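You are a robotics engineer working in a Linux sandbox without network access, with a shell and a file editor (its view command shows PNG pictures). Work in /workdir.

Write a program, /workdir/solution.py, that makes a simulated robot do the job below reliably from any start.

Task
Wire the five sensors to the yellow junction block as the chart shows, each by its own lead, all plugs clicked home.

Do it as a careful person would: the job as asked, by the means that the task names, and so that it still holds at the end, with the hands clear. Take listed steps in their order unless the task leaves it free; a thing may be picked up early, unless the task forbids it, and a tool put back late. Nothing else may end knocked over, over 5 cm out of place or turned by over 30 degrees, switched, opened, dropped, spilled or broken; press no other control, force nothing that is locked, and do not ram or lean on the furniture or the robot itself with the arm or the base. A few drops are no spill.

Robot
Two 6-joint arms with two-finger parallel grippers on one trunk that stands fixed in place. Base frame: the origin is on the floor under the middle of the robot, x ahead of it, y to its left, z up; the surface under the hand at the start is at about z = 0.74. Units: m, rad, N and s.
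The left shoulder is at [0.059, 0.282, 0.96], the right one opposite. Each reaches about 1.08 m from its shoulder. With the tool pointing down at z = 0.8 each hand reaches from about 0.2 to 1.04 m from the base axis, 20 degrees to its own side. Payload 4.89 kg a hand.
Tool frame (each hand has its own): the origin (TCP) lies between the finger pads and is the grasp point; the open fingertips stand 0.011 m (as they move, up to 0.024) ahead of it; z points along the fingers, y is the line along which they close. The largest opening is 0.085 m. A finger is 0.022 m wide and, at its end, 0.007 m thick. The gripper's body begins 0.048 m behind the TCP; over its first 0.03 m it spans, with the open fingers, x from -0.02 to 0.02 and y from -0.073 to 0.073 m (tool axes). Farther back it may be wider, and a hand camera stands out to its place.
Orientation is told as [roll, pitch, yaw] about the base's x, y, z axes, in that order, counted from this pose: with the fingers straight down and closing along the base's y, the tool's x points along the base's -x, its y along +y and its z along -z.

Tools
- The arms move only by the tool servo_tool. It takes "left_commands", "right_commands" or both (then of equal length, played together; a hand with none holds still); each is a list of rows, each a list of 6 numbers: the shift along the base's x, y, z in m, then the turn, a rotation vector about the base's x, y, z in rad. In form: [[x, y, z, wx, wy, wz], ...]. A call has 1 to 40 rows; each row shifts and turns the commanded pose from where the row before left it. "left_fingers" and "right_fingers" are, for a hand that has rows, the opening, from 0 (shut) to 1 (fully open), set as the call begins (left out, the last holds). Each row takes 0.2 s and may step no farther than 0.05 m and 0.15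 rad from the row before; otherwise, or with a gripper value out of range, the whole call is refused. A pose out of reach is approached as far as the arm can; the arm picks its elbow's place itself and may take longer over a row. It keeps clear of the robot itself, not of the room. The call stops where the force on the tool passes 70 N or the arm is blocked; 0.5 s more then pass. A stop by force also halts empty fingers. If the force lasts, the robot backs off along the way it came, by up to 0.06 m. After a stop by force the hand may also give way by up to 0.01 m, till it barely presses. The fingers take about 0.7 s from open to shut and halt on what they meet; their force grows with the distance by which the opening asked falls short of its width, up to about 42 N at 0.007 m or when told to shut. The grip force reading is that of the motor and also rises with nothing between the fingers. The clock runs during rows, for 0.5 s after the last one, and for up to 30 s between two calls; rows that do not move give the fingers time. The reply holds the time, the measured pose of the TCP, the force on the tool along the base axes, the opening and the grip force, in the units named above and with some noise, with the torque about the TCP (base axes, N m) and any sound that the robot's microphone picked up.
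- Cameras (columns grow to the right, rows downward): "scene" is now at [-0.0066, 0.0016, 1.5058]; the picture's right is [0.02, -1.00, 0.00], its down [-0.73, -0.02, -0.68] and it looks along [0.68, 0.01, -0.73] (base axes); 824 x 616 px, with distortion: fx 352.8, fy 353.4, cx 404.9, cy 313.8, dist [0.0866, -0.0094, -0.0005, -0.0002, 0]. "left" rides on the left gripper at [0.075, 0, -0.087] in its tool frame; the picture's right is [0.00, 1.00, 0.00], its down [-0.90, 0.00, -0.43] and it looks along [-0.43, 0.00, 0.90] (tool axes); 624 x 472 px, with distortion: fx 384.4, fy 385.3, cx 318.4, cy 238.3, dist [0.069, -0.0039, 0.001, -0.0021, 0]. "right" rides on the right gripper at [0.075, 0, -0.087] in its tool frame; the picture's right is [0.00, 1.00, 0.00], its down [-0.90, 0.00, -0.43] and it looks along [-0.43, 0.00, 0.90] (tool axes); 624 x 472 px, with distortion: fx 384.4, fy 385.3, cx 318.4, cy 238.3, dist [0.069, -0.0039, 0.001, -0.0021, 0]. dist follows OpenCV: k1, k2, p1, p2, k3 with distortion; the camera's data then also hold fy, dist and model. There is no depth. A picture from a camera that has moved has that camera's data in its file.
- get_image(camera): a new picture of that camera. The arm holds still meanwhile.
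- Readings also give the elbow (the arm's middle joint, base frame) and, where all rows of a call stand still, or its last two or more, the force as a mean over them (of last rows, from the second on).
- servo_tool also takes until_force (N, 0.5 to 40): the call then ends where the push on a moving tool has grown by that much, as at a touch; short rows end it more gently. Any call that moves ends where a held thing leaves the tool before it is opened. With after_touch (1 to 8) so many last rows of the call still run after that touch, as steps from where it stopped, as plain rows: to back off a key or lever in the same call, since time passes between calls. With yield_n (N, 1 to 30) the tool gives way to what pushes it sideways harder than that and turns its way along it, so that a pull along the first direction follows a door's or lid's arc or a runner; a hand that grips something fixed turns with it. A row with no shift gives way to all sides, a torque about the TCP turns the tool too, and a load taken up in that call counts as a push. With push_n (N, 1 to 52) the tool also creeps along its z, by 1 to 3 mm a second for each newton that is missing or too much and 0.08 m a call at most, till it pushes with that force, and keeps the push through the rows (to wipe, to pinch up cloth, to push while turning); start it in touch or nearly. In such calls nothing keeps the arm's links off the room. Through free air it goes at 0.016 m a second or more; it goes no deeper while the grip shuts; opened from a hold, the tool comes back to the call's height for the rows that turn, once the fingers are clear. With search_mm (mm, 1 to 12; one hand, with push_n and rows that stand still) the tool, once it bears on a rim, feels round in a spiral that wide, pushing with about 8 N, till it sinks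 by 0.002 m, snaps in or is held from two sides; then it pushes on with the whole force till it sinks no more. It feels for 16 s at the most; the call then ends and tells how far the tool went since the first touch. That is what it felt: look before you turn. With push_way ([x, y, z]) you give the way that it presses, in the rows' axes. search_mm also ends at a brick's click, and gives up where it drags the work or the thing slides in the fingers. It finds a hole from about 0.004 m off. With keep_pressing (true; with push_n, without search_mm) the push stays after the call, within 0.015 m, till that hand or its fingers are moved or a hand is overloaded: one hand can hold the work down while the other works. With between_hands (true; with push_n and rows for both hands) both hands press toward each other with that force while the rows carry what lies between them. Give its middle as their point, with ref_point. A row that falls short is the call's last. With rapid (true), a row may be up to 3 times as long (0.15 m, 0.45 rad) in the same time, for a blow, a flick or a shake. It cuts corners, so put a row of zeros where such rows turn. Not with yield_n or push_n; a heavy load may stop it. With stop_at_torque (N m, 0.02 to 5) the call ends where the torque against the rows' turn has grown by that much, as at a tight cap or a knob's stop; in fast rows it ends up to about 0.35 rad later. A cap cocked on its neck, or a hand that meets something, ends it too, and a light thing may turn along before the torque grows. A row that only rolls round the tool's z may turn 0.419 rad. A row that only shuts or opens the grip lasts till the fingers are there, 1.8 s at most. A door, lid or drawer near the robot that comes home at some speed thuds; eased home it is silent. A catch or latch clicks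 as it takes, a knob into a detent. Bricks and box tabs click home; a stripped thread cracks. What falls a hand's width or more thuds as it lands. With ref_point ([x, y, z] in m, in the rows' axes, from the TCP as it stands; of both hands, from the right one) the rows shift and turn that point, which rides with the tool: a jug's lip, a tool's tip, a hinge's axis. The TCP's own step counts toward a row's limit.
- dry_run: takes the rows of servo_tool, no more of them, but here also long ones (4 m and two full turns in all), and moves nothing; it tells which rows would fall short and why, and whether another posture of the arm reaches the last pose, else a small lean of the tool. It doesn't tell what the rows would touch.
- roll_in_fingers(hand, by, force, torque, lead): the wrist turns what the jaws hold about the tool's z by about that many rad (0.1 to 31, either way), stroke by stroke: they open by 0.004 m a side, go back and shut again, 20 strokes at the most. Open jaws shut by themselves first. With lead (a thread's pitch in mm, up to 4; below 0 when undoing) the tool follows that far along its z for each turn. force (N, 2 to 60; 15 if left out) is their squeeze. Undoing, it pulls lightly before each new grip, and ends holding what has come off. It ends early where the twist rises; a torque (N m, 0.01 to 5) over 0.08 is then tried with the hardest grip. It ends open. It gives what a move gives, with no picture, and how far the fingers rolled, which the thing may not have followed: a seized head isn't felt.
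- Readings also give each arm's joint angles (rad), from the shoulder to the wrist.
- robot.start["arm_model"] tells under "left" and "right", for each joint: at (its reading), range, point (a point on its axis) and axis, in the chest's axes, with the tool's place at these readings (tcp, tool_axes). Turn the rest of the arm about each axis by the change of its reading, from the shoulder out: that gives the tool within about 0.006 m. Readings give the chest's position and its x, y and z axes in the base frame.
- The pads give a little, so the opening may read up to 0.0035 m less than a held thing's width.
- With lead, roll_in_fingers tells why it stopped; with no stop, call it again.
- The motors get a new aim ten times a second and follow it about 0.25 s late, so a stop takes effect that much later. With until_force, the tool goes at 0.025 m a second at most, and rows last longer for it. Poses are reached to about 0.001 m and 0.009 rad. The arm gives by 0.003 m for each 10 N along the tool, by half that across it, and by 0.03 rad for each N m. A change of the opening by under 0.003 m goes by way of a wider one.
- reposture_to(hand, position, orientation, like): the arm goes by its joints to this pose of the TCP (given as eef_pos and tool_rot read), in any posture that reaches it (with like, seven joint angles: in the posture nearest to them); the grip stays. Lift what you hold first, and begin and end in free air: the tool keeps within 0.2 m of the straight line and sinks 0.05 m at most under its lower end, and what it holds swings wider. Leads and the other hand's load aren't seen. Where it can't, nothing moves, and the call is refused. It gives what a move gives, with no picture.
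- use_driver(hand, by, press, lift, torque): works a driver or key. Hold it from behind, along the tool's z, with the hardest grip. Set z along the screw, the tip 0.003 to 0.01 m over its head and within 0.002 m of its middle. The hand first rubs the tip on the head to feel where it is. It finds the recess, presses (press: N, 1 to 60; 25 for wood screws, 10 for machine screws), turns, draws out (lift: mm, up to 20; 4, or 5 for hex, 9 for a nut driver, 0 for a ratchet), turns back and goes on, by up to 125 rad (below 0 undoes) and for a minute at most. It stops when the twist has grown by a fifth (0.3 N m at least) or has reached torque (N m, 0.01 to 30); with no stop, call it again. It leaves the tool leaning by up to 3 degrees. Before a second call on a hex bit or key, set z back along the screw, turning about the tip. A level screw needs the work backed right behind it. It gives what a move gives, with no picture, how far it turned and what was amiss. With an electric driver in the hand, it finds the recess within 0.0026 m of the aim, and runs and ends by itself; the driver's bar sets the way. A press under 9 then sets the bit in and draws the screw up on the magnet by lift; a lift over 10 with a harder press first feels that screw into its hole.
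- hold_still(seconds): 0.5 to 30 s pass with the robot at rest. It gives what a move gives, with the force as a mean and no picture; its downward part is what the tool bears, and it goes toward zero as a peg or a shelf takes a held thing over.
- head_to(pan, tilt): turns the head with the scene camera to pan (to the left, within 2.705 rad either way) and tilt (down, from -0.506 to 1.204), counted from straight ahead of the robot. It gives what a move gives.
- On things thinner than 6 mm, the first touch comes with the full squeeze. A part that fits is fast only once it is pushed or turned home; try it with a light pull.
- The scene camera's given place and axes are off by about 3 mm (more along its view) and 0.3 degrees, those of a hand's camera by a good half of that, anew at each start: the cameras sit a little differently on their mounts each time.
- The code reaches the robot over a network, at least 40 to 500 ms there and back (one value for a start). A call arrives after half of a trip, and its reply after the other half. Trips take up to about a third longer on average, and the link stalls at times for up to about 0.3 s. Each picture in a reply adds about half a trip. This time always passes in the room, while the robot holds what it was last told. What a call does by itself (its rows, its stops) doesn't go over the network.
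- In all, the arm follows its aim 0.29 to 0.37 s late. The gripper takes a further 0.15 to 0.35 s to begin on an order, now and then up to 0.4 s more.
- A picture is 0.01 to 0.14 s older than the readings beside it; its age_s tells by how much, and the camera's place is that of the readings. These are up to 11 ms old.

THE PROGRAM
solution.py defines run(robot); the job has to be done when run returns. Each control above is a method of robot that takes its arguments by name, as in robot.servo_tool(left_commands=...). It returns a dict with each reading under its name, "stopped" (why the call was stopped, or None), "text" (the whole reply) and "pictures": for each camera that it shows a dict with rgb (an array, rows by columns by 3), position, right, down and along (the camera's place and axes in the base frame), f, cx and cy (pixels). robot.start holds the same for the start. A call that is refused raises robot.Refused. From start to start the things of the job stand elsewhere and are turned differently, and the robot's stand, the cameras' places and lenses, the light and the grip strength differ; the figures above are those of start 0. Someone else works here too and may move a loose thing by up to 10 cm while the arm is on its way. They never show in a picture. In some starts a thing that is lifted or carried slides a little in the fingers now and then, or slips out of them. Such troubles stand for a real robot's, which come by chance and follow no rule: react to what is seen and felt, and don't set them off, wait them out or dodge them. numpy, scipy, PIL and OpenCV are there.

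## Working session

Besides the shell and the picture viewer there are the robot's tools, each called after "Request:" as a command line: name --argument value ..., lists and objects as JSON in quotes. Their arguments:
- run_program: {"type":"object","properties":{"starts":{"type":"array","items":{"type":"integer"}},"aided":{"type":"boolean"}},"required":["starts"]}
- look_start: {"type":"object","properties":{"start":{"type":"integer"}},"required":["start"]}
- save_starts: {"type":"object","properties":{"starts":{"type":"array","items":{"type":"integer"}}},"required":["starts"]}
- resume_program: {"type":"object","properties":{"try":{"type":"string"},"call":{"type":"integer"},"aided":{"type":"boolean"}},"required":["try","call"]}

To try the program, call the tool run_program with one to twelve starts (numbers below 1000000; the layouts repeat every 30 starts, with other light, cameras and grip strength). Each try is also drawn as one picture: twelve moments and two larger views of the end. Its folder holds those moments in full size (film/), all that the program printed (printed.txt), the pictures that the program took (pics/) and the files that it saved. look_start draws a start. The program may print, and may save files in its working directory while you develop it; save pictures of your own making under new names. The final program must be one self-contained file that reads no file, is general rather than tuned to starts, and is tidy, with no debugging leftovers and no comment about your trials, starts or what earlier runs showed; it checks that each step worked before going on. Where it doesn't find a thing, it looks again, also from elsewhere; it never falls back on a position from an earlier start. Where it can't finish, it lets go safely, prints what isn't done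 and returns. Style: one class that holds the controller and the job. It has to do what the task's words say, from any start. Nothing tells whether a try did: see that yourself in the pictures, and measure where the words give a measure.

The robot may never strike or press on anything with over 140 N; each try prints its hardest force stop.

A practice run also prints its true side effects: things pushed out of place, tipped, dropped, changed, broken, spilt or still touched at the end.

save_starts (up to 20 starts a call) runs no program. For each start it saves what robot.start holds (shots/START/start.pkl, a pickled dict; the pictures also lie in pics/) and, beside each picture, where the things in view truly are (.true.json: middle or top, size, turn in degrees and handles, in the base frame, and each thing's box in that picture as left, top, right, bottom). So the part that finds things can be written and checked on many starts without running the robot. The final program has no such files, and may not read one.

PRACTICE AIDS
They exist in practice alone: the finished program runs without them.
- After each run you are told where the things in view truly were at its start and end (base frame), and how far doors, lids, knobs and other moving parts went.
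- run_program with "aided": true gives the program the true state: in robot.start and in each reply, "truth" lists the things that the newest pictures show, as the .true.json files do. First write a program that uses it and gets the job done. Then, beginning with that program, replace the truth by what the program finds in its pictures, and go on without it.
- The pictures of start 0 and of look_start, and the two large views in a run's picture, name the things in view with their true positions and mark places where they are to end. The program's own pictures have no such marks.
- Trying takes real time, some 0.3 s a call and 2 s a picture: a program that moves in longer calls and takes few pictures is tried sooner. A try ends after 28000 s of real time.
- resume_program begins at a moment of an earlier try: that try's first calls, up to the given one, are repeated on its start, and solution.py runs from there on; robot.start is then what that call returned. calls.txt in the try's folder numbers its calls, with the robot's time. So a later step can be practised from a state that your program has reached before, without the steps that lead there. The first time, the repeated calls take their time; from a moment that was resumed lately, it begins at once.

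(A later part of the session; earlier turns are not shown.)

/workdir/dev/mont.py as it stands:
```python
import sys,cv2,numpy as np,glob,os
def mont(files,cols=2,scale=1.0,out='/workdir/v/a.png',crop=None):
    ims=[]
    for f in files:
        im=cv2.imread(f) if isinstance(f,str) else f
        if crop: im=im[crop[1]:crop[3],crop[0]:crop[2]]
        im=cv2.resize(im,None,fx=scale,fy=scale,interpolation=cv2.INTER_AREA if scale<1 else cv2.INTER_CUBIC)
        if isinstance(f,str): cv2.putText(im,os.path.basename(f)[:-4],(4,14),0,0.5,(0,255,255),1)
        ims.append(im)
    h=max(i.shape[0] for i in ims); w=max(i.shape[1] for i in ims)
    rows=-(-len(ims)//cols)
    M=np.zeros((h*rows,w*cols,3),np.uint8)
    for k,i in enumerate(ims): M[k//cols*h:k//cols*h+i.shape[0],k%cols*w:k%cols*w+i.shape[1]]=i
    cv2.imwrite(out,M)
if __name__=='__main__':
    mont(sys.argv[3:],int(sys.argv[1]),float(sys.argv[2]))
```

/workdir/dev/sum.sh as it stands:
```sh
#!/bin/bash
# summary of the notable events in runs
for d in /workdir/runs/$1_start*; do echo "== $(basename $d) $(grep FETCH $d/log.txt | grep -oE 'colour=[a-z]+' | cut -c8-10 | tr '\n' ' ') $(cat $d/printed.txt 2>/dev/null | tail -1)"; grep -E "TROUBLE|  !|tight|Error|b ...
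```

Request:
run_program --starts '[1,9,31,39,37]' --aided true

```text
start 1: the program ran to its end; ended at 1012 s after 388 calls; force stops 0; side effects: none; picture: runs/026_start1/film.png
truly, at the start (base frame, m): green lead middle [0.549, 0.324, 0.743]; green plug middle [0.518, 0.199, 0.747], turned 176.0 degrees; green plug middle [0.566, 0.197, 0.747], turned -3.0 degrees; orange lead middle [0.731, -0.381, 0.745]; orange plug middle [0.677, -0.267, 0.747], turned 32.0 degrees; orange plug middle [0.719, -0.262, 0.748], turned -162.0 degrees; black lead middle [0.834, 0.327, 0.743]; black plug middle [0.773, 0.214, 0.747], turned 162.0 degrees; black plug middle [0.818, 0.199, 0.747], turned -18.0 degrees; blue lead middle [0.604, -0.33, 0.743]; blue plug middle [0.531, -0.219, 0.747], turned 26.0 degrees; blue plug middle [0.578, -0.209, 0.747], turned -158.0 degrees; red lead middle [0.617, 0.364, 0.743]; red plug middle [0.604, 0.236, 0.747], turned -175.0 degrees; red plug middle [0.652, 0.24, 0.747], turned 5.0 degrees; wiring chart middle [0.937, -0.09, 0.873], turned -97.0 degrees
truly, at the end (base frame, m): green lead middle [0.737, -0.008, 0.835]; green plug middle [0.617, -0.056, 0.789], turned 4.0 degrees; green plug middle [0.75, 0.112, 0.819], turned 133.0 degrees; orange lead middle [0.728, 0.119, 0.808]; orange plug middle [0.75, 0.056, 0.819], turned -94.0 degrees; orange plug middle [0.616, 0.113, 0.789], turned -107.0 degrees; black lead middle [0.713, -0.082, 0.828]; black plug middle [0.75, -0.001, 0.819], turned 124.0 degrees; black plug middle [0.616, -0.112, 0.789], turned -14.0 degrees; blue lead middle [0.676, 0.01, 0.806]; blue plug middle [0.75, -0.056, 0.819], turned 163.0 degrees; blue plug middle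 [0.616, 0.055, 0.789], turned 172.0 degrees; red lead middle [0.739, -0.02, 0.831]; red plug middle [0.75, -0.112, 0.819], turned 50.0 degrees; red plug middle [0.616, 0.0, 0.789], turned 127.0 degrees
plugged 10 t 1012.2

start 9: the program ran to its end; ended at 326 s after 128 calls; force stops 0; side effects: red lead is still touched; picture: runs/026_start9/film.png
truly, at the start (base frame, m): green lead middle [0.646, 0.39, 0.743]; green plug middle [0.604, 0.269, 0.747], turned 171.0 degrees; green plug middle [0.652, 0.262, 0.747], turned -8.0 degrees; orange lead middle [0.799, -0.334, 0.743]; orange plug middle [0.789, -0.206, 0.747], turned -6.0 degrees; orange plug middle [0.837, -0.211, 0.747], turned -6.0 degrees; black lead middle [0.776, 0.432, 0.745]; black plug middle [0.826, 0.313, 0.748], turned 21.0 degrees; black plug middle [0.862, 0.339, 0.747], turned 33.0 degrees; blue lead middle [0.634, -0.294, 0.743]; blue plug middle [0.675, -0.172, 0.747], turned -29.0 degrees; blue plug middle [0.717, -0.196, 0.747], turned 150.0 degrees; red lead middle [0.759, 0.373, 0.743]; red plug middle [0.727, 0.248, 0.747], turned 0.0 degrees; red plug middle [0.776, 0.246, 0.747], turned -3.0 degrees
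truly, at the end (base frame, m): green lead middle [0.646, 0.39, 0.743]; green plug middle [0.604, 0.269, 0.747], turned 171.0 degrees; green plug middle [0.652, 0.262, 0.747], turned -8.0 degrees; orange lead middle [0.799, -0.334, 0.743]; orange plug middle [0.791, -0.206, 0.747], turned 174.0 degrees; orange plug middle [0.837, -0.211, 0.748], turned -6.0 degrees; black lead middle [0.798, -0.018, 0.782]; black plug middle [0.785, -0.178, 0.757], turned -132.0 degrees; black plug middle [0.851, 0.049, 0.819], turned -49.0 degrees; blue lead middle [0.634, -0.294, 0.743]; blue plug middle [0.675, -0.172, 0.747], turned -29.0 degrees; blue plug middle [0.717, -0.196, 0.747], turned 150.0 degrees; red lead middle [0.796, 0.064, 0.887]; red plug middle [0.85, -0.06, 0.819], turned 73.0 degrees; red plug middle [0.717, 0.051, 0.789], turned 127.0 degrees; wiring chart middle [1.03, -0.064, 0.873], turned -94.0 degrees
^^^^
  File "solution.py", line 1504, in let_go
    if not w.follow(hand, poses[:len(poses) // 2 + 3], until_force=3): _shoot(w, hand)
                                                                       ~~~~~~^^^^^^^^^
  File "solution.py", line 1497, in _shoot
    raise _Done()
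<run_path>._Done

plugged 3 t 325.9

start 31: the program ran to its end; ended at 307 s after 127 calls; force stops 0; side effects: red lead is still touched; picture: runs/026_start31/film.png
truly, at the start (base frame, m): green lead middle [0.549, 0.324, 0.743]; green plug middle [0.518, 0.199, 0.747], turned 176.0 degrees; green plug middle [0.566, 0.197, 0.747], turned -3.0 degrees; orange lead middle [0.731, -0.381, 0.745]; orange plug middle [0.677, -0.267, 0.747], turned 32.0 degrees; orange plug middle [0.719, -0.262, 0.748], turned -162.0 degrees; black lead middle [0.834, 0.327, 0.743]; black plug middle [0.773, 0.214, 0.747], turned 162.0 degrees; black plug middle [0.818, 0.199, 0.747], turned -18.0 degrees; blue lead middle [0.604, -0.33, 0.743]; blue plug middle [0.531, -0.219, 0.747], turned 26.0 degrees; blue plug middle [0.578, -0.209, 0.747], turned -158.0 degrees; red lead middle [0.617, 0.364, 0.743]; red plug middle [0.604, 0.236, 0.747], turned -175.0 degrees; red plug middle [0.652, 0.24, 0.747], turned 5.0 degrees; wiring chart middle [0.937, -0.09, 0.873], turned -97.0 degrees
truly, at the end (base frame, m): green lead middle [0.549, 0.324, 0.743]; green plug middle [0.518, 0.199, 0.747], turned 176.0 degrees; green plug middle [0.566, 0.197, 0.747], turned -3.0 degrees; orange lead middle [0.731, -0.381, 0.745]; orange plug middle [0.677, -0.267, 0.747], turned 32.0 degrees; orange plug middle [0.719, -0.262, 0.748], turned -162.0 degrees; black lead middle [0.687, -0.118, 0.792]; black plug middle [0.75, 0.0, 0.819], turned 124.0 degrees; black plug middle [0.595, -0.269, 0.749], turned 25.0 degrees; blue lead middle [0.604, -0.33, 0.743]; blue plug middle [0.578, -0.209, 0.748], turned -158.0 degrees; red lead middle [0.699, 0.016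, 0.884]; red plug middle [0.75, -0.11, 0.819], turned 56.0 degrees; red plug middle [0.617, 0.002, 0.789], turned 134.0 degrees; wiring chart middle [0.937, -0.09, 0.873], turned -97.0 degrees
^^^^
  File "solution.py", line 1504, in let_go
    if not w.follow(hand, poses[:len(poses) // 2 + 3], until_force=3): _shoot(w, hand)
                                                                       ~~~~~~^^^^^^^^^
  File "solution.py", line 1497, in _shoot
    raise _Done()
<run_path>._Done

plugged 3 t 306.4

start 39: the program ran to its end; ended at 904 s after 319 calls; force stops 0; side effects: none; picture: runs/026_start39/film.png
truly, at the start (base frame, m): green lead middle [0.646, 0.39, 0.743]; green plug middle [0.604, 0.269, 0.747], turned 171.0 degrees; green plug middle [0.652, 0.262, 0.747], turned -8.0 degrees; orange lead middle [0.799, -0.334, 0.743]; orange plug middle [0.789, -0.206, 0.747], turned -6.0 degrees; orange plug middle [0.837, -0.211, 0.747], turned -6.0 degrees; black lead middle [0.776, 0.432, 0.745]; black plug middle [0.826, 0.313, 0.748], turned 21.0 degrees; black plug middle [0.862, 0.339, 0.747], turned 33.0 degrees; blue lead middle [0.634, -0.294, 0.743]; blue plug middle [0.675, -0.172, 0.747], turned -29.0 degrees; blue plug middle [0.717, -0.196, 0.747], turned 150.0 degrees; red lead middle [0.759, 0.373, 0.743]; red plug middle [0.727, 0.248, 0.747], turned 0.0 degrees; red plug middle [0.776, 0.246, 0.747], turned -3.0 degrees
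truly, at the end (base frame, m): green lead middle [0.837, 0.06, 0.828]; green plug middle [0.716, -0.006, 0.789], turned 78.0 degrees; green plug middle [0.85, 0.162, 0.819], turned 141.0 degrees; orange lead middle [0.805, 0.162, 0.812]; orange plug middle [0.716, 0.162, 0.789], turned 113.0 degrees; orange plug middle [0.85, 0.106, 0.819], turned 2.0 degrees; black lead middle [0.837, -0.037, 0.83]; black plug middle [0.716, -0.062, 0.789], turned 94.0 degrees; black plug middle [0.85, 0.05, 0.819], turned 135.0 degrees; blue lead middle [0.809, 0.072, 0.831]; blue plug middle [0.716, 0.106, 0.789], turned 94.0 degrees; blue plug middle [0.85, -0.006, 0.819], turned 5.0 degrees; red lead middle [0.838, 0.031, 0.834]; red plug middle [0.85, -0.062, 0.819], turned 75.0 degrees; red plug middle [0.716, 0.05, 0.789], turned 127.0 degrees
plugged 10 t 904.3

start 37: the program ran to its end; ended at 909 s after 332 calls; force stops 0; side effects: none; picture: runs/026_start37/film.png
truly, at the start (base frame, m): green lead middle [0.479, 0.361, 0.743]; green plug middle [0.497, 0.234, 0.747], turned -162.0 degrees; green plug middle [0.542, 0.25, 0.747], turned 19.0 degrees; orange lead middle [0.634, -0.271, 0.743]; orange plug middle [0.682, -0.152, 0.747], turned -33.0 degrees; orange plug middle [0.722, -0.178, 0.747], turned -32.0 degrees; black lead middle [0.701, 0.313, 0.743]; black plug middle [0.715, 0.188, 0.747], turned -177.0 degrees; black plug middle [0.762, 0.197, 0.747], turned 19.0 degrees; blue lead middle [0.485, -0.317, 0.743]; blue plug middle [0.531, -0.197, 0.747], turned -32.0 degrees; blue plug middle [0.572, -0.223, 0.747], turned 148.0 degrees; red lead middle [0.68, 0.395, 0.745]; red plug middle [0.587, 0.311, 0.747], turned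 149.0 degrees; red plug middle [0.665, 0.255, 0.748], turned 177.0 degrees
truly, at the end (base frame, m): green lead middle [0.738, 0.006, 0.83]; green plug middle [0.616, -0.056, 0.789], turned 67.0 degrees; green plug middle [0.75, 0.112, 0.819], turned 131.0 degrees; orange lead middle [0.729, 0.127, 0.821]; orange plug middle [0.616, 0.112, 0.789], turned 111.0 degrees; orange plug middle [0.75, 0.057, 0.819], turned 102.0 degrees; black lead middle [0.71, -0.094, 0.826]; black plug middle [0.75, -0.001, 0.819], turned 110.0 degrees; black plug middle [0.617, -0.111, 0.789], turned 7.0 degrees; blue lead middle [0.709, 0.039, 0.839]; blue plug middle [0.616, 0.056, 0.789], turned 164.0 degrees; blue plug middle [0.75, -0.056, 0.819], turned 7.0 degrees; red lead middle [0.74, -0.017, 0.84]; red plug middle [0.75, -0.112, 0.819], turned 15.0 degrees; red plug middle [0.616, 0.0, 0.789], turned 112.0 degrees
plugged 10 t 908.6
```

```bash
cd /workdir; dev/sum.sh 026; grep -h -A3 SNAG runs/026_start{9,31}/log.txt | cut -c1-150; python dev/mont.py 3 0.85 $(ls runs/026_start9/pics/*.png | tail -4 | head -3) $(ls runs/026_start31/pics/*.png | tail -4 | head -3)
```

```text
== 026_start1 red bla gre ora blu  plugged 10 t 1012.2
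 812.6 c310 push False 0.0085 [-4.1 -3.3 19.9] [-0.0018 0. ]
 819.0 c314 TROUBLE the blue plug did not click home
 840.4 c323 push False 0.0089 [-0.8 0.2 1. ] [-0.0038 0.0004]
 843.4 c324 TROUBLE the blue plug did not click home
 870.4 c334 push False 0.0117 [-3.6 -3.1 16.8] [-0.0036 0.0005]
 876.7 c338 TROUBLE the blue plug did not click home
== 026_start31 red bla  plugged 3 t 306.4
 294.1 c121 ! ['heard: thud']
 306.4 c127 Traceback (most recent call last):
== 026_start37 gre red bla ora blu  plugged 10 t 908.6
 278.7 c107 ! stopped in row 9 (right hand): the held thing left the tool; the commanded pose is now the ['heard: thud']
 281.0 c107 TROUBLE the red plug has slipped out of the right hand
== 026_start39 gre bla red blu ora  plugged 10 t 904.3
== 026_start9 red bla  plugged 3 t 325.9
 312.8 c122 ! ['heard: thud']
 325.9 c128 Traceback (most recent call last):
 312.8 c120 SNAG left [-0.3 -2.4 -1. ] [-0.11, 0.04, 0.02] [0.0598 0.083  0.2122]
 312.8 c122    !  ['heard: thud']
 325.9 c128 Traceback (most recent call last):
  File "solution.py", line 1469, in run
--
 294.1 c119 SNAG left [-1.  -3.4 -1.3] [-0.1, 0.02, -0.03] [0.0672 0.0879 0.2064]
 294.1 c121    !  ['heard: thud']
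 306.4 c127 Traceback (most recent call last):
  File "solution.py", line 1469, in run
```

View /workdir/v/a.png

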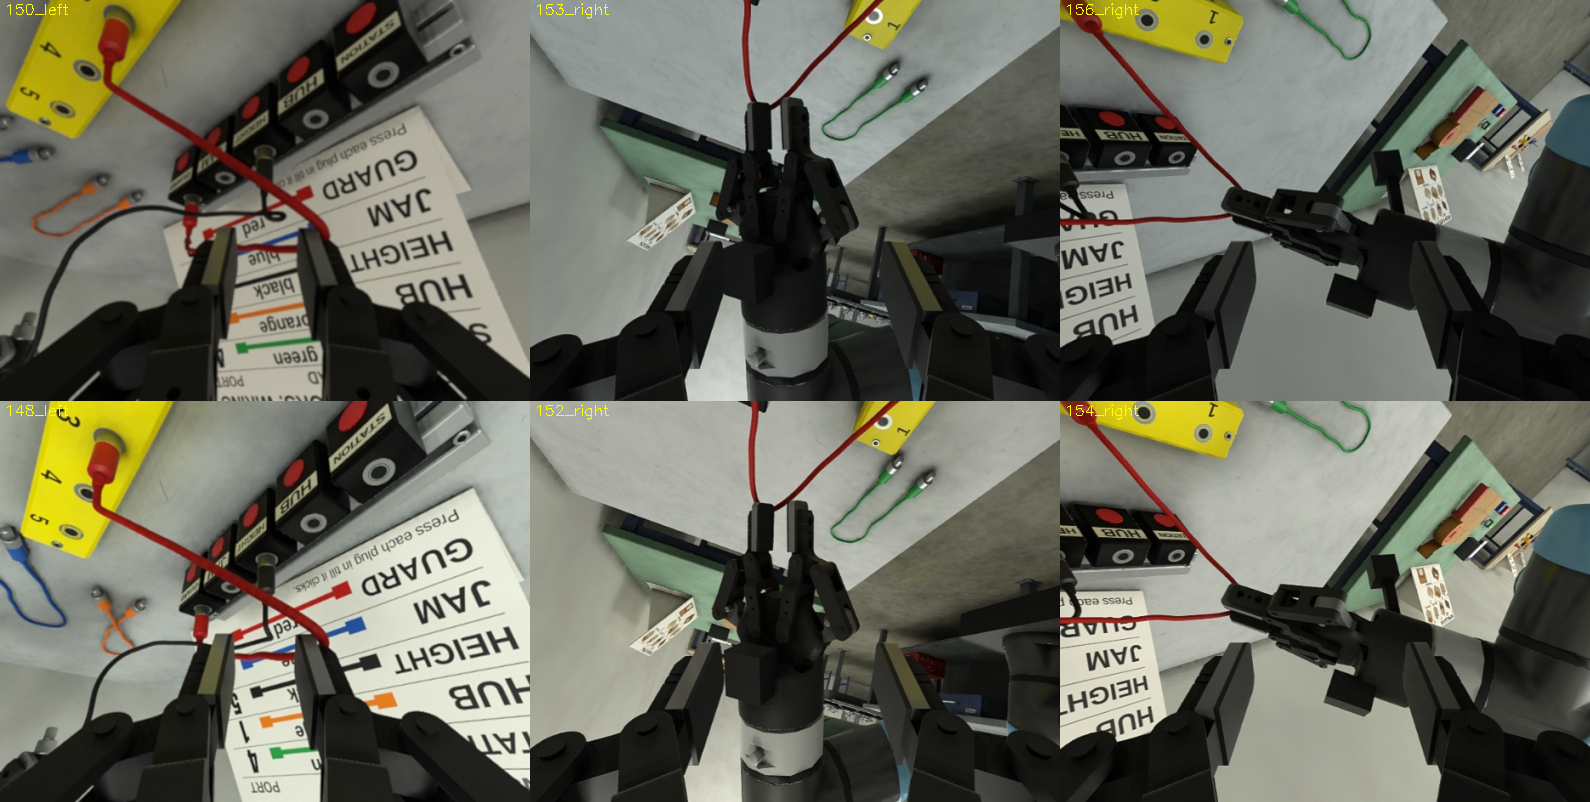

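```bash
cd /workdir; ls; ls dev src; wc -l src/*.py; cat build.sh; cat src/00_head.py
```

```text
__pycache__
build.sh
dev
old
pics
runs
shots
solution.py
src
start0
v
dev:
base.py
cam.py
col.py
exp1.py
exp2.py
extra.py
h1.py
h2.py
h3.py
h4.py
h5.py
hooks.py
k1.py
load.py
mont.py
o.py
over.py
stats.py
sum.sh
t1.py
t2.py
t3.py
t4.py
t5.py
t_survey.py

src:
00_head.py
10_pictures.py
15_rings.py
17_chart.py
20_plugs.py
30_arm.py
40_survey.py
50_find.py
60_grasp.py
65_hang.py
70_insert.py
80_job.py
  125 src/00_head.py
   82 src/10_pictures.py
   46 src/15_rings.py
   80 src/17_chart.py
  164 src/20_plugs.py
  266 src/30_arm.py
  126 src/40_survey.py
   49 src/50_find.py
  145 src/60_grasp.py
  144 src/65_hang.py
   90 src/70_insert.py
   87 src/80_job.py
 1404 total
#!/bin/bash
# ./build.sh [run call]  (resume from a step)
cd /workdir; cat src/*.py dev/hooks.py > solution.py
[ -n "$1" ] && echo "RESUME = ('$1', $2)" >> solution.py
[ -f dev/extra.py ] && cat dev/extra.py >> solution.py
python -m py_compile solution.py && wc -l solution.py
"""Wire five sensors to the yellow junction block as the chart shows.

A plug lies flat and a socket faces up, so one hand grips a plug at a slant and tips it
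upright in the air. It lifts the lead till the other plug hangs free, and the other hand
takes that one. Then one plug goes into the sensor and the other into the port.
"""
import itertools
from types import SimpleNamespace as Record

import cv2
import numpy as np
from scipy import ndimage
from scipy.optimize import least_squares, linear_sum_assignment
from scipy.spatial import cKDTree
from scipy.spatial.transform import Rotation

HANDS = ("left", "right")
UP = np.array([0.0, 0.0, 1.0])
HAND_DOWN = np.diag([-1.0, 1.0, -1.0])

# The hand, in its tool frame.
FULL_OPENING = 0.085
PAD_CORNER = np.array([-0.011, 0.0, 0.0235])
CAMERA_PLACE = np.array([0.075, 0.0, -0.0877])
CAMERA_AXES = np.array([[0.0, 1.0, 0.0], [-0.903, 0.0, -0.43], [-0.43, 0.0, 0.903]]).T

# A plug, along its axis from the seam between the coloured body and the metal collar.
PLUG_RADIUS, NOSE_RADIUS, SLEEVE_RADIUS, CABLE_RADIUS = 0.0075, 0.0045, 0.0042, 0.0022
TIP, SHOULDER, BODY_END, SLEEVE_END = 0.0225, 0.012, -0.0225, -0.0345

# Handling: the opening round a plug, how far below one plug's seam the other one's hangs,
# and the grips on a plug that hangs or stands (tool frame), the usual one first.
PLUG_OPENING, HANG = 0.028, 0.3425
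GRIPS = [Record(seam=np.array([-0.004, 0.0, 0.0153]) + 0.0125 * way, way=way)
         for way in (np.array([np.sin(slant), 0.0, np.cos(slant)]) for slant in np.radians([35, 46, 57]))]
USUAL_GRIP = GRIPS[0]

# The table's front edge and its sides, from the block's middle port.
TABLE_FRONT, TABLE_SIDE = -0.176, 0.75

# The block and the sensors.
SOCKETS, SOCKET_PITCH, BLOCK_HEIGHT, SENSOR_HEIGHT = 5, 0.056, 0.032, 0.062
HOLE_RADIUS, RING_RADIUS = 0.0048, 0.0094

# The chart: the length of a lead's bar, and the distance between its rows.
BAR_LENGTH, ROW_PITCH = 0.2008, 0.0416

HUES = {"red": 1.5, "orange": 23.5, "yellow": 54.5, "green": 133.0, "blue": 220.0}
LEADS = ("green", "orange", "black", "blue", "red")


class Trouble(Exception):
    """A step did not work out."""


def other_hand(hand):
    return HANDS[hand == "left"]


def side_of(hand):
    return 1 if hand == "left" else -1


def unit(v):
    v = np.asarray(v, float)
    return v / np.maximum(np.linalg.norm(v, axis=-1, keepdims=True), 1e-12)


def dot(a, b):
    return np.sum(a * b, axis=-1)


def level(angle):
    """The horizontal unit vector at this angle from the base's x."""
    angle = np.asarray(angle, float)
    return np.stack([np.cos(angle), np.sin(angle), np.zeros_like(angle)], -1)


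def bearing(v):
    return np.arctan2(v[..., 1], v[..., 0])


def wrapped(angle):
    return (angle + np.pi) % (2 * np.pi) - np.pi


def axes_from(z, x):
    """Axes (as columns) with this z, and with x as near to the given one as it can be."""
    z = unit(z)
    x = unit(x - z * dot(x, z)[..., None])
    z = np.broadcast_to(z, x.shape)
    return np.stack([x, np.cross(z, x), z], -1)


def turn_between(first, second):
    return Rotation.from_matrix(second @ first.T).as_rotvec()


def grid(*values):
    """All combinations of the values, as one flat array for each."""
    return [g.ravel() for g in np.meshgrid(*values, indexing="ij")]


def box(centre, half, axes=np.eye(3)):
    return Record(centre=np.asarray(centre, float), half=np.asarray(half, float), axes=axes)


def distance_to_box(points, solid):
    beyond = np.abs((points - solid.centre) @ solid.axes) - solid.half
    return np.linalg.norm(np.maximum(beyond, 0), axis=-1) + np.minimum(beyond.max(-1), 0)


def hand_balls(opening):
    """Balls (x, y, z, radius) that cover the hand; the first twelve are the fingertips."""
    pad, back = opening / 2, 0.0125 * (opening / FULL_OPENING) ** 2.5
    tips = [(x, y * (pad + 0.0065), z - back, 0.0065) for x in (-0.005, 0.005) for y in (-1, 1) for z in (0.017, 0.006, -0.005)]
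    links = [(0, pad + 0.018, -0.016 - back, 0.013), (0, pad * 0.8 + 0.035, -0.033 - back, 0.009),
             (0, pad * 0.5 + 0.047, -0.049 - back, 0.009), (0, pad * 0.2 + 0.057, -0.065 - back, 0.010),
             (0, 0.018, -0.068, 0.021), (0, 0.022, -0.088, 0.022)]
    links += [(x, pad * share + 0.006, z - back, 0.011) for x in (-0.009, 0.009) for share, z in ((1, -0.024), (0.7, -0.044))]
    body = [(0, 0, z, 0.041) for z in (-0.122, -0.16, -0.2, -0.242, -0.265)]
    body += [(-0.040, 0, -0.092, 0.021), (-0.040, 0, -0.108, 0.021), (0.081, 0, -0.097, 0.021), (0.052, 0, -0.114, 0.009)]
    return np.array(tips + [(x, side * y, z, r) for x, y, z, r in links for side in (-1, 1)] + body)
```

```bash
cd /workdir; cat src/30_arm.py
```

```text
class Wiring:
    """The controller of the two arms, and the job."""

    def __init__(self, robot):
        self.robot = robot
        self.reading = robot.start
        self.arms = {hand: self.arm_geometry(hand) for hand in HANDS}
        self.aim = {hand: self.pose(hand) for hand in HANDS}
        self.opening = {hand: FULL_OPENING for hand in HANDS}
        self.mount = {hand: np.zeros(6) for hand in HANDS}
        self.table = 0.74
        self.centre = np.array([0.66, 0.0, self.table])
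        self.axes = np.eye(3)
        self.solids = []
        self.chart = []
        self.sockets = {}
        self.plugged = {}
        self.held = {}
        self.hanging = []
        self.misses = []
        self.spots = []
        self.setbacks = 0

    # ---------------------------------------------------------------- the arms' geometry

    def arm_geometry(self, hand):
        model = self.reading["arm_model"][hand]
        point, axis = np.array(model["point"]), np.array(model["axis"])
        tcp, pointing, side = np.array(model["tcp"]), np.array(model["tool_axes"])[2], axis[1]
        wrist = tcp + pointing * dot(point[5] - tcp, pointing)

        def in_plane(v):
            return np.linalg.norm(v - side * dot(v, side))

        return Record(base=point[0] + self.reading["chest position"], offset=dot(wrist - point[0], side),
                      upper=in_plane(point[3] - point[1]), fore=in_plane(point[4] - point[3]),
                      link=in_plane(wrist - point[4]), tool=np.linalg.norm(tcp - wrist), range=np.array(model["range"]))

    def posture(self, hand, place, axes):
        """The arm's angles and links at tool poses, and how far (m) each pose is within reach."""
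        arm, z = self.arms[hand], axes[..., 2]
        wrist = place - arm.tool * z
        span = wrist - arm.base
        heading = bearing(span) - np.arcsin(np.clip(arm.offset / np.hypot(span[..., 0], span[..., 1]), -1, 1))
        out, side = level(heading), level(heading + np.pi / 2)
        link = unit(np.cross(z, side))
        hinge = wrist - arm.link * link
        ahead, high = dot(hinge - arm.base, out), (hinge - arm.base)[..., 2]
        stretch = np.hypot(ahead, high)
        bend = np.arccos(np.clip((stretch ** 2 - arm.upper ** 2 - arm.fore ** 2) / (2 * arm.upper * arm.fore), -1, 1))
        lean = np.arctan2(ahead, high) - np.arctan2(arm.fore * np.sin(bend), arm.upper + arm.fore * np.cos(bend))
        elbow = arm.base + arm.upper * (np.sin(lean)[..., None] * out + np.cos(lean)[..., None] * UP)
        rise, swing = np.arctan2(link[..., 2], dot(link, out)), np.arcsin(np.clip(dot(z, side), -1, 1))
        twist = np.arctan2(-dot(axes[..., 0], np.cross(z, link)), -dot(axes[..., 0], link))
        spare = np.minimum.reduce([arm.range[6, 1] - np.abs(twist) - 0.06, arm.range[3, 1] - bend - 0.2, 1.35 - np.abs(swing),
                                   lean - arm.range[1, 0] - 0.6, 1.9 - np.abs(rise), 1.7 - np.abs(heading)])
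        inward = arm.offset * side
        balls = [((wrist + hinge) / 2, 0.042), (hinge + 0.2 * inward, 0.048), (hinge - 0.5 * inward, 0.045)]
        balls += [(hinge - inward + share * (elbow - hinge), 0.048) for share in (0, 0.15, 0.3, 0.5, 0.75)]
        return Record(angles=np.stack([heading, rise, swing, twist], -1),
                      reach=np.minimum(arm.upper + arm.fore - stretch, 0.15 * spare),
                      centres=np.stack([c for c, _ in balls], -2), radii=np.array([r for _, r in balls]))

    @staticmethod
    def axes_at(angles):
        heading, rise, swing, twist = (angles[..., k, None] for k in range(4))
        side = level(heading[..., 0] + np.pi / 2)
        link = np.cos(rise) * level(heading[..., 0]) + np.sin(rise) * UP
        z = np.cos(swing) * np.cross(side, link) + np.sin(swing) * side
        return axes_from(z, -np.cos(twist) * link - np.sin(twist) * np.cross(z, link))

    def body(self, hand, place, axes, opening):
        """Balls that cover hand and forearm at tool poses: centres, radii, and the reach to spare."""
        balls, arm = hand_balls(opening), self.posture(hand, place, axes)
        centres = place[..., None, :] + np.einsum("...ij,kj->...ki", axes, balls[:, :3])
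        return np.concatenate([centres, arm.centres], -2), np.r_[balls[:, 3], arm.radii], arm.reach

    def room(self, hand, place, axes, opening=None, without=None, beside=None):
        """For tool poses, beside those of the other hand: the reach to spare and the gap to the nearest thing."""
        centres, radii, reach = self.body(hand, place, axes, self.opening[hand] if opening is None else opening)
        gaps = centres[..., 2] - self.table
        gaps[..., :12] += 0.02
        gaps = np.minimum(gaps, TABLE_SIDE + 0.05 - np.abs(centres[..., 1] - self.centre[1]))
        trunk = box([0, 0, 0.6], [0.15, 0.5, 0.36])
        for solid in [trunk] + self.solids + self.chart + self.hanging + [self.standing_plug(key) for key in self.plugged if key != without]:
            gaps = np.minimum(gaps, distance_to_box(centres, solid))
        other = other_hand(hand)
        others, other_radii, _ = self.body(other, *(beside or self.aim[other]), self.opening[other])
        for k in range(10, len(other_radii)):
            gaps = np.minimum(gaps, np.linalg.norm(centres - others[..., k, None, :], axis=-1) - other_radii[k] - 0.02)
        return reach, (gaps - radii).min(-1)

    def standing_plug(self, key):
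        top = SHOULDER - SLEEVE_END
        return box(self.sockets[key] + UP * top / 2, [0.006, 0.006, top / 2], self.axes)

    # ---------------------------------------------------------------- moving

    def pose(self, hand):
        turn = Rotation.from_euler("xyz", self.reading[hand + "_tool_rot"]).as_matrix()
        return np.array(self.reading[hand + "_eef_pos"], float), turn @ HAND_DOWN

    def force(self, hand):
        return np.array(self.reading[hand + "_wrist_force"], float)

    def heard(self, sound):
        return any(line.startswith("heard") and sound in line for line in self.reading["text"].splitlines())

    def send(self, moves, **options):
        """Play rows, given for one hand or for both; tell whether they ran to their end."""
        for first in range(0, max(map(len, moves.values())), 40):
            parts = {hand: np.array(rows[first:first + 40], float) for hand, rows in moves.items()}
            for hand, rows in parts.items():
                options.update({hand + "_commands": rows.tolist(), hand + "_fingers": self.opening[hand] / FULL_OPENING})
            try:
                self.reading = self.robot.servo_tool(**options)
            except self.robot.Refused as refusal:
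                raise Trouble(f"a move was refused ({refusal})") from None
            cut_short = self.reading["stopped"] or "short by" in self.reading["text"] or "push_n" in options
            for hand, rows in parts.items():
                place, axes = self.aim[hand]
                for row in rows:
                    place, axes = place + row[:3], Rotation.from_rotvec(row[3:]).as_matrix() @ axes
                self.aim[hand] = self.pose(hand) if cut_short else (place, axes)
            if self.reading["stopped"]:
                return False
        return True

    def follow(self, hand, poses, step=0.03, rest=0, **options):
        """Go through poses on straight lines, then rest for some rows."""
        rows, (place, axes) = [], self.aim[hand]
        for next_place, next_axes in poses:
            shift, turn = next_place - place, turn_between(axes, next_axes)
            count = max(1, int(np.ceil(max(np.linalg.norm(shift) / step, np.linalg.norm(turn) / 0.14) - 1e-6)))
            rows += [np.r_[shift, turn] / count] * count
            place, axes = next_place, next_axes
        return self.send({hand: rows + [np.zeros(6)] * rest}, **options)

    def shift(self, hand, by, **options):
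        place, axes = self.aim[hand]
        return self.follow(hand, [(place + by, axes)], **options)

    def set_fingers(self, hand, opening, rows=5):
        self.opening[hand] = opening
        self.send({hand: [np.zeros(6)] * rows})

    def path(self, hand, start, goal, lift=0.0, step=0.03):
        """Poses from start to goal, on a line or an arch, with the wrist turning within its range."""
        first, last = (self.posture(hand, *pose).angles for pose in (start, goal))
        top = max(start[0][2], goal[0][2]) + lift
        corners = [start[0], goal[0]]
        if lift:
            corners[1:1] = [np.r_[start[0][:2], top], np.r_[goal[0][:2], top]]
        poses = []
        for k, (here, there) in enumerate(zip(corners, corners[1:])):
            turning = not lift or k == 1
            turn = np.linalg.norm(turn_between(start[1], goal[1])) + 0.3 * np.abs(last - first).max() if turning else 0
            count = int(max(np.linalg.norm(there - here) / step, turn / 0.14)) + 1
            for share in np.arange(1, count + 1) / count:
                axes = self.axes_at(first + share * (last - first)) if turning else (start, None, goal)[k][1]
                poses.append((here + share * (there - here), axes))
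        return poses

    def safe_path(self, hand, start, goal, step=0.03, without=None):
        """The lowest path that stays in reach and clear of things."""
        best, best_merit = None, 0.0
        ends = self.room(hand, *(np.array(part) for part in zip(start, goal)), without=without)
        middle = np.r_[(start[0][:2] + goal[0][:2]) / 2 - 0.12 * unit(goal[0] - self.arms[hand].base)[:2],
                       max(start[0][2], goal[0][2], self.table + 0.24)]
        angles = (self.posture(hand, *start).angles + self.posture(hand, *goal).angles) / 2
        detour = (middle, self.axes_at(angles))
        options = [self.path(hand, start, goal, lift, step) for lift in (0.0, 0.01, 0.05, 0.1, 0.16)]
        options.append(self.path(hand, start, detour, 0.01, step) + self.path(hand, detour, goal, 0.01, step))
        for poses in options:
            places, axes = (np.array(part) for part in zip(*poses))
            reach, gap = self.room(hand, places, axes, without=without)
            from_ends = [np.linalg.norm(places - end[0], axis=1) for end in (start, goal)]
            wanted = np.minimum.reduce([np.full(len(poses), 0.05)] + [0.8 * e + 0.3 * d for e, d in zip(ends[1], from_ends)])
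            merit = min((gap - wanted).min() + 0.05, 0.05 + 5 * (reach.min() - min(0.004, ends[0].min() - 0.001)))
            if merit >= 0.05:
                return poses
            if merit > best_merit and gap.min() > min(0.004, ends[1].min() - 0.001) and reach.min() > -0.003:
                best, best_merit = poses, merit
        return best

    def travel(self, hand, place, axes, step=0.035, rest=1):
        poses = self.safe_path(hand, self.aim[hand], (place, axes), step)
        if poses is None:
            raise Trouble(f"no clear way for the {hand} hand")
        if not self.follow(hand, poses, step=step, rest=rest):
            raise Trouble(f"the {hand} hand was stopped: {self.reading['stopped']}")

    def parking_pose(self, hand):
        return np.array([0.42, 0.5 * side_of(hand), self.table + 0.36]), HAND_DOWN

    def park(self, hand):
        if np.linalg.norm(self.aim[hand][0] - self.parking_pose(hand)[0]) > 0.02:
            self.travel(hand, *self.parking_pose(hand), step=0.045, rest=0)

    def make_way_for(self, hand):
        self.park(other_hand(hand))

    # ---------------------------------------------------------------- looking

    def view_of(self, camera, picture):
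        lens = np.array([[picture["f"], 0, picture["cx"]], [0, picture.get("fy", picture["f"]), picture["cy"]], [0, 0, 1.0]])
        axes = Rotation.from_matrix(np.c_[picture["right"], picture["down"], picture["along"]]).as_matrix()
        view = Record(camera=camera, lens=lens, dist=np.array(picture.get("dist", np.zeros(5)), float), layers={},
                      given=(np.array(picture["position"], float), axes), rgb=picture["rgb"])
        view.image, view.white = balanced(picture["rgb"])
        self.place_view(view, self.mount.get(camera, np.zeros(6)))
        hidden = np.zeros(view.image.shape[:2], np.uint8)
        for hand in HANDS:
            centres, radii, _ = self.body(hand, *self.pose(hand), self.reading[hand + "_width"])
            depths = (centres - view.place) @ view.axes[:, 2]
            sizes = picture["f"] * (radii + 0.003) / np.maximum(depths, 1e-3)
            for pixel, size, depth in zip(project(view, centres), sizes, depths):
                if depth > 0.055:
                    cv2.circle(hidden, (int(pixel[0]), int(pixel[1])), int(size) + 2, 1, -1)
        view.clear = (1 - hidden).astype(np.float32)
        return view

    @staticmethod
    def place_view(view, mount):
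        """Set a view's pose from the given one and the way its camera sits on the mount."""
        place, axes = view.given
        view.place, view.axes = place + axes @ mount[:3], axes @ Rotation.from_rotvec(mount[3:]).as_matrix()

    def picture(self, camera):
        return self.view_of(camera, self.robot.get_image(camera=camera)["pictures"][camera])

    def viewpoint(self, hand, target, distance, along=-UP, downward=None, raised=0.12, within=0.8):
        """The best pose to see a target from about this way, with the picture's down toward a bearing."""
        tilt, toward, roll = grid(np.radians(np.arange(0, 81, 8)), np.radians(np.arange(0, 360, 20)), np.radians(np.arange(0, 360, 15)))
        ways = np.sin(tilt)[:, None] * level(toward) - np.cos(tilt)[:, None] * UP
        off = np.arccos(np.clip(ways @ unit(along), -1, 1))
        ways, roll, off = (a[off < within] for a in (ways, roll, off))
        down = axes_from(ways, level(roll))[..., 0]
        sight = ways * np.cos(raised) + down * np.sin(raised)
        axes = axes_from(sight, np.cross(down, ways)) @ CAMERA_AXES.T
        places = target - distance * ways - axes @ CAMERA_PLACE
        cost = off + (0.5 * np.abs(wrapped(roll - downward)) if downward is not None else 0)
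        cost = cost + 0.1 * np.abs(self.posture(hand, places, axes).angles - self.posture(hand, *self.aim[hand]).angles).sum(-1)
        order = np.argsort(cost)[:1500]
        reach, gap = self.room(hand, places[order], axes[order])
        lowest = (places[order] + axes[order] @ PAD_CORNER)[:, 2] - self.table
        good = order[(reach > 0.015) & (gap > 0.04) & (lowest > 0.03)]
        return (cost[good[0]], places[good[0]], axes[good[0]]) if len(good) else None

    def look_at(self, target, distance, hand=None, **wishes):
        """Take a picture of a spot with the given hand, or else with the one on its side."""
        if hand is None:
            hand = HANDS[int(target[1] < 0)]
        self.make_way_for(hand)
        self.opening[hand] = FULL_OPENING
        for farther in (0.0, 0.06, 0.12):
            found = self.viewpoint(hand, target, distance + farther, **wishes)
            if found:
                self.travel(hand, *found[1:], step=0.045, rest=2)
                return self.picture(hand)
        raise Trouble("a spot is out of sight")

    def local(self, ahead, left, up=0.0):
        """A point given from the foot of the block's middle port, along the block's axes."""
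        return self.centre + self.axes @ [ahead, left, up]
```

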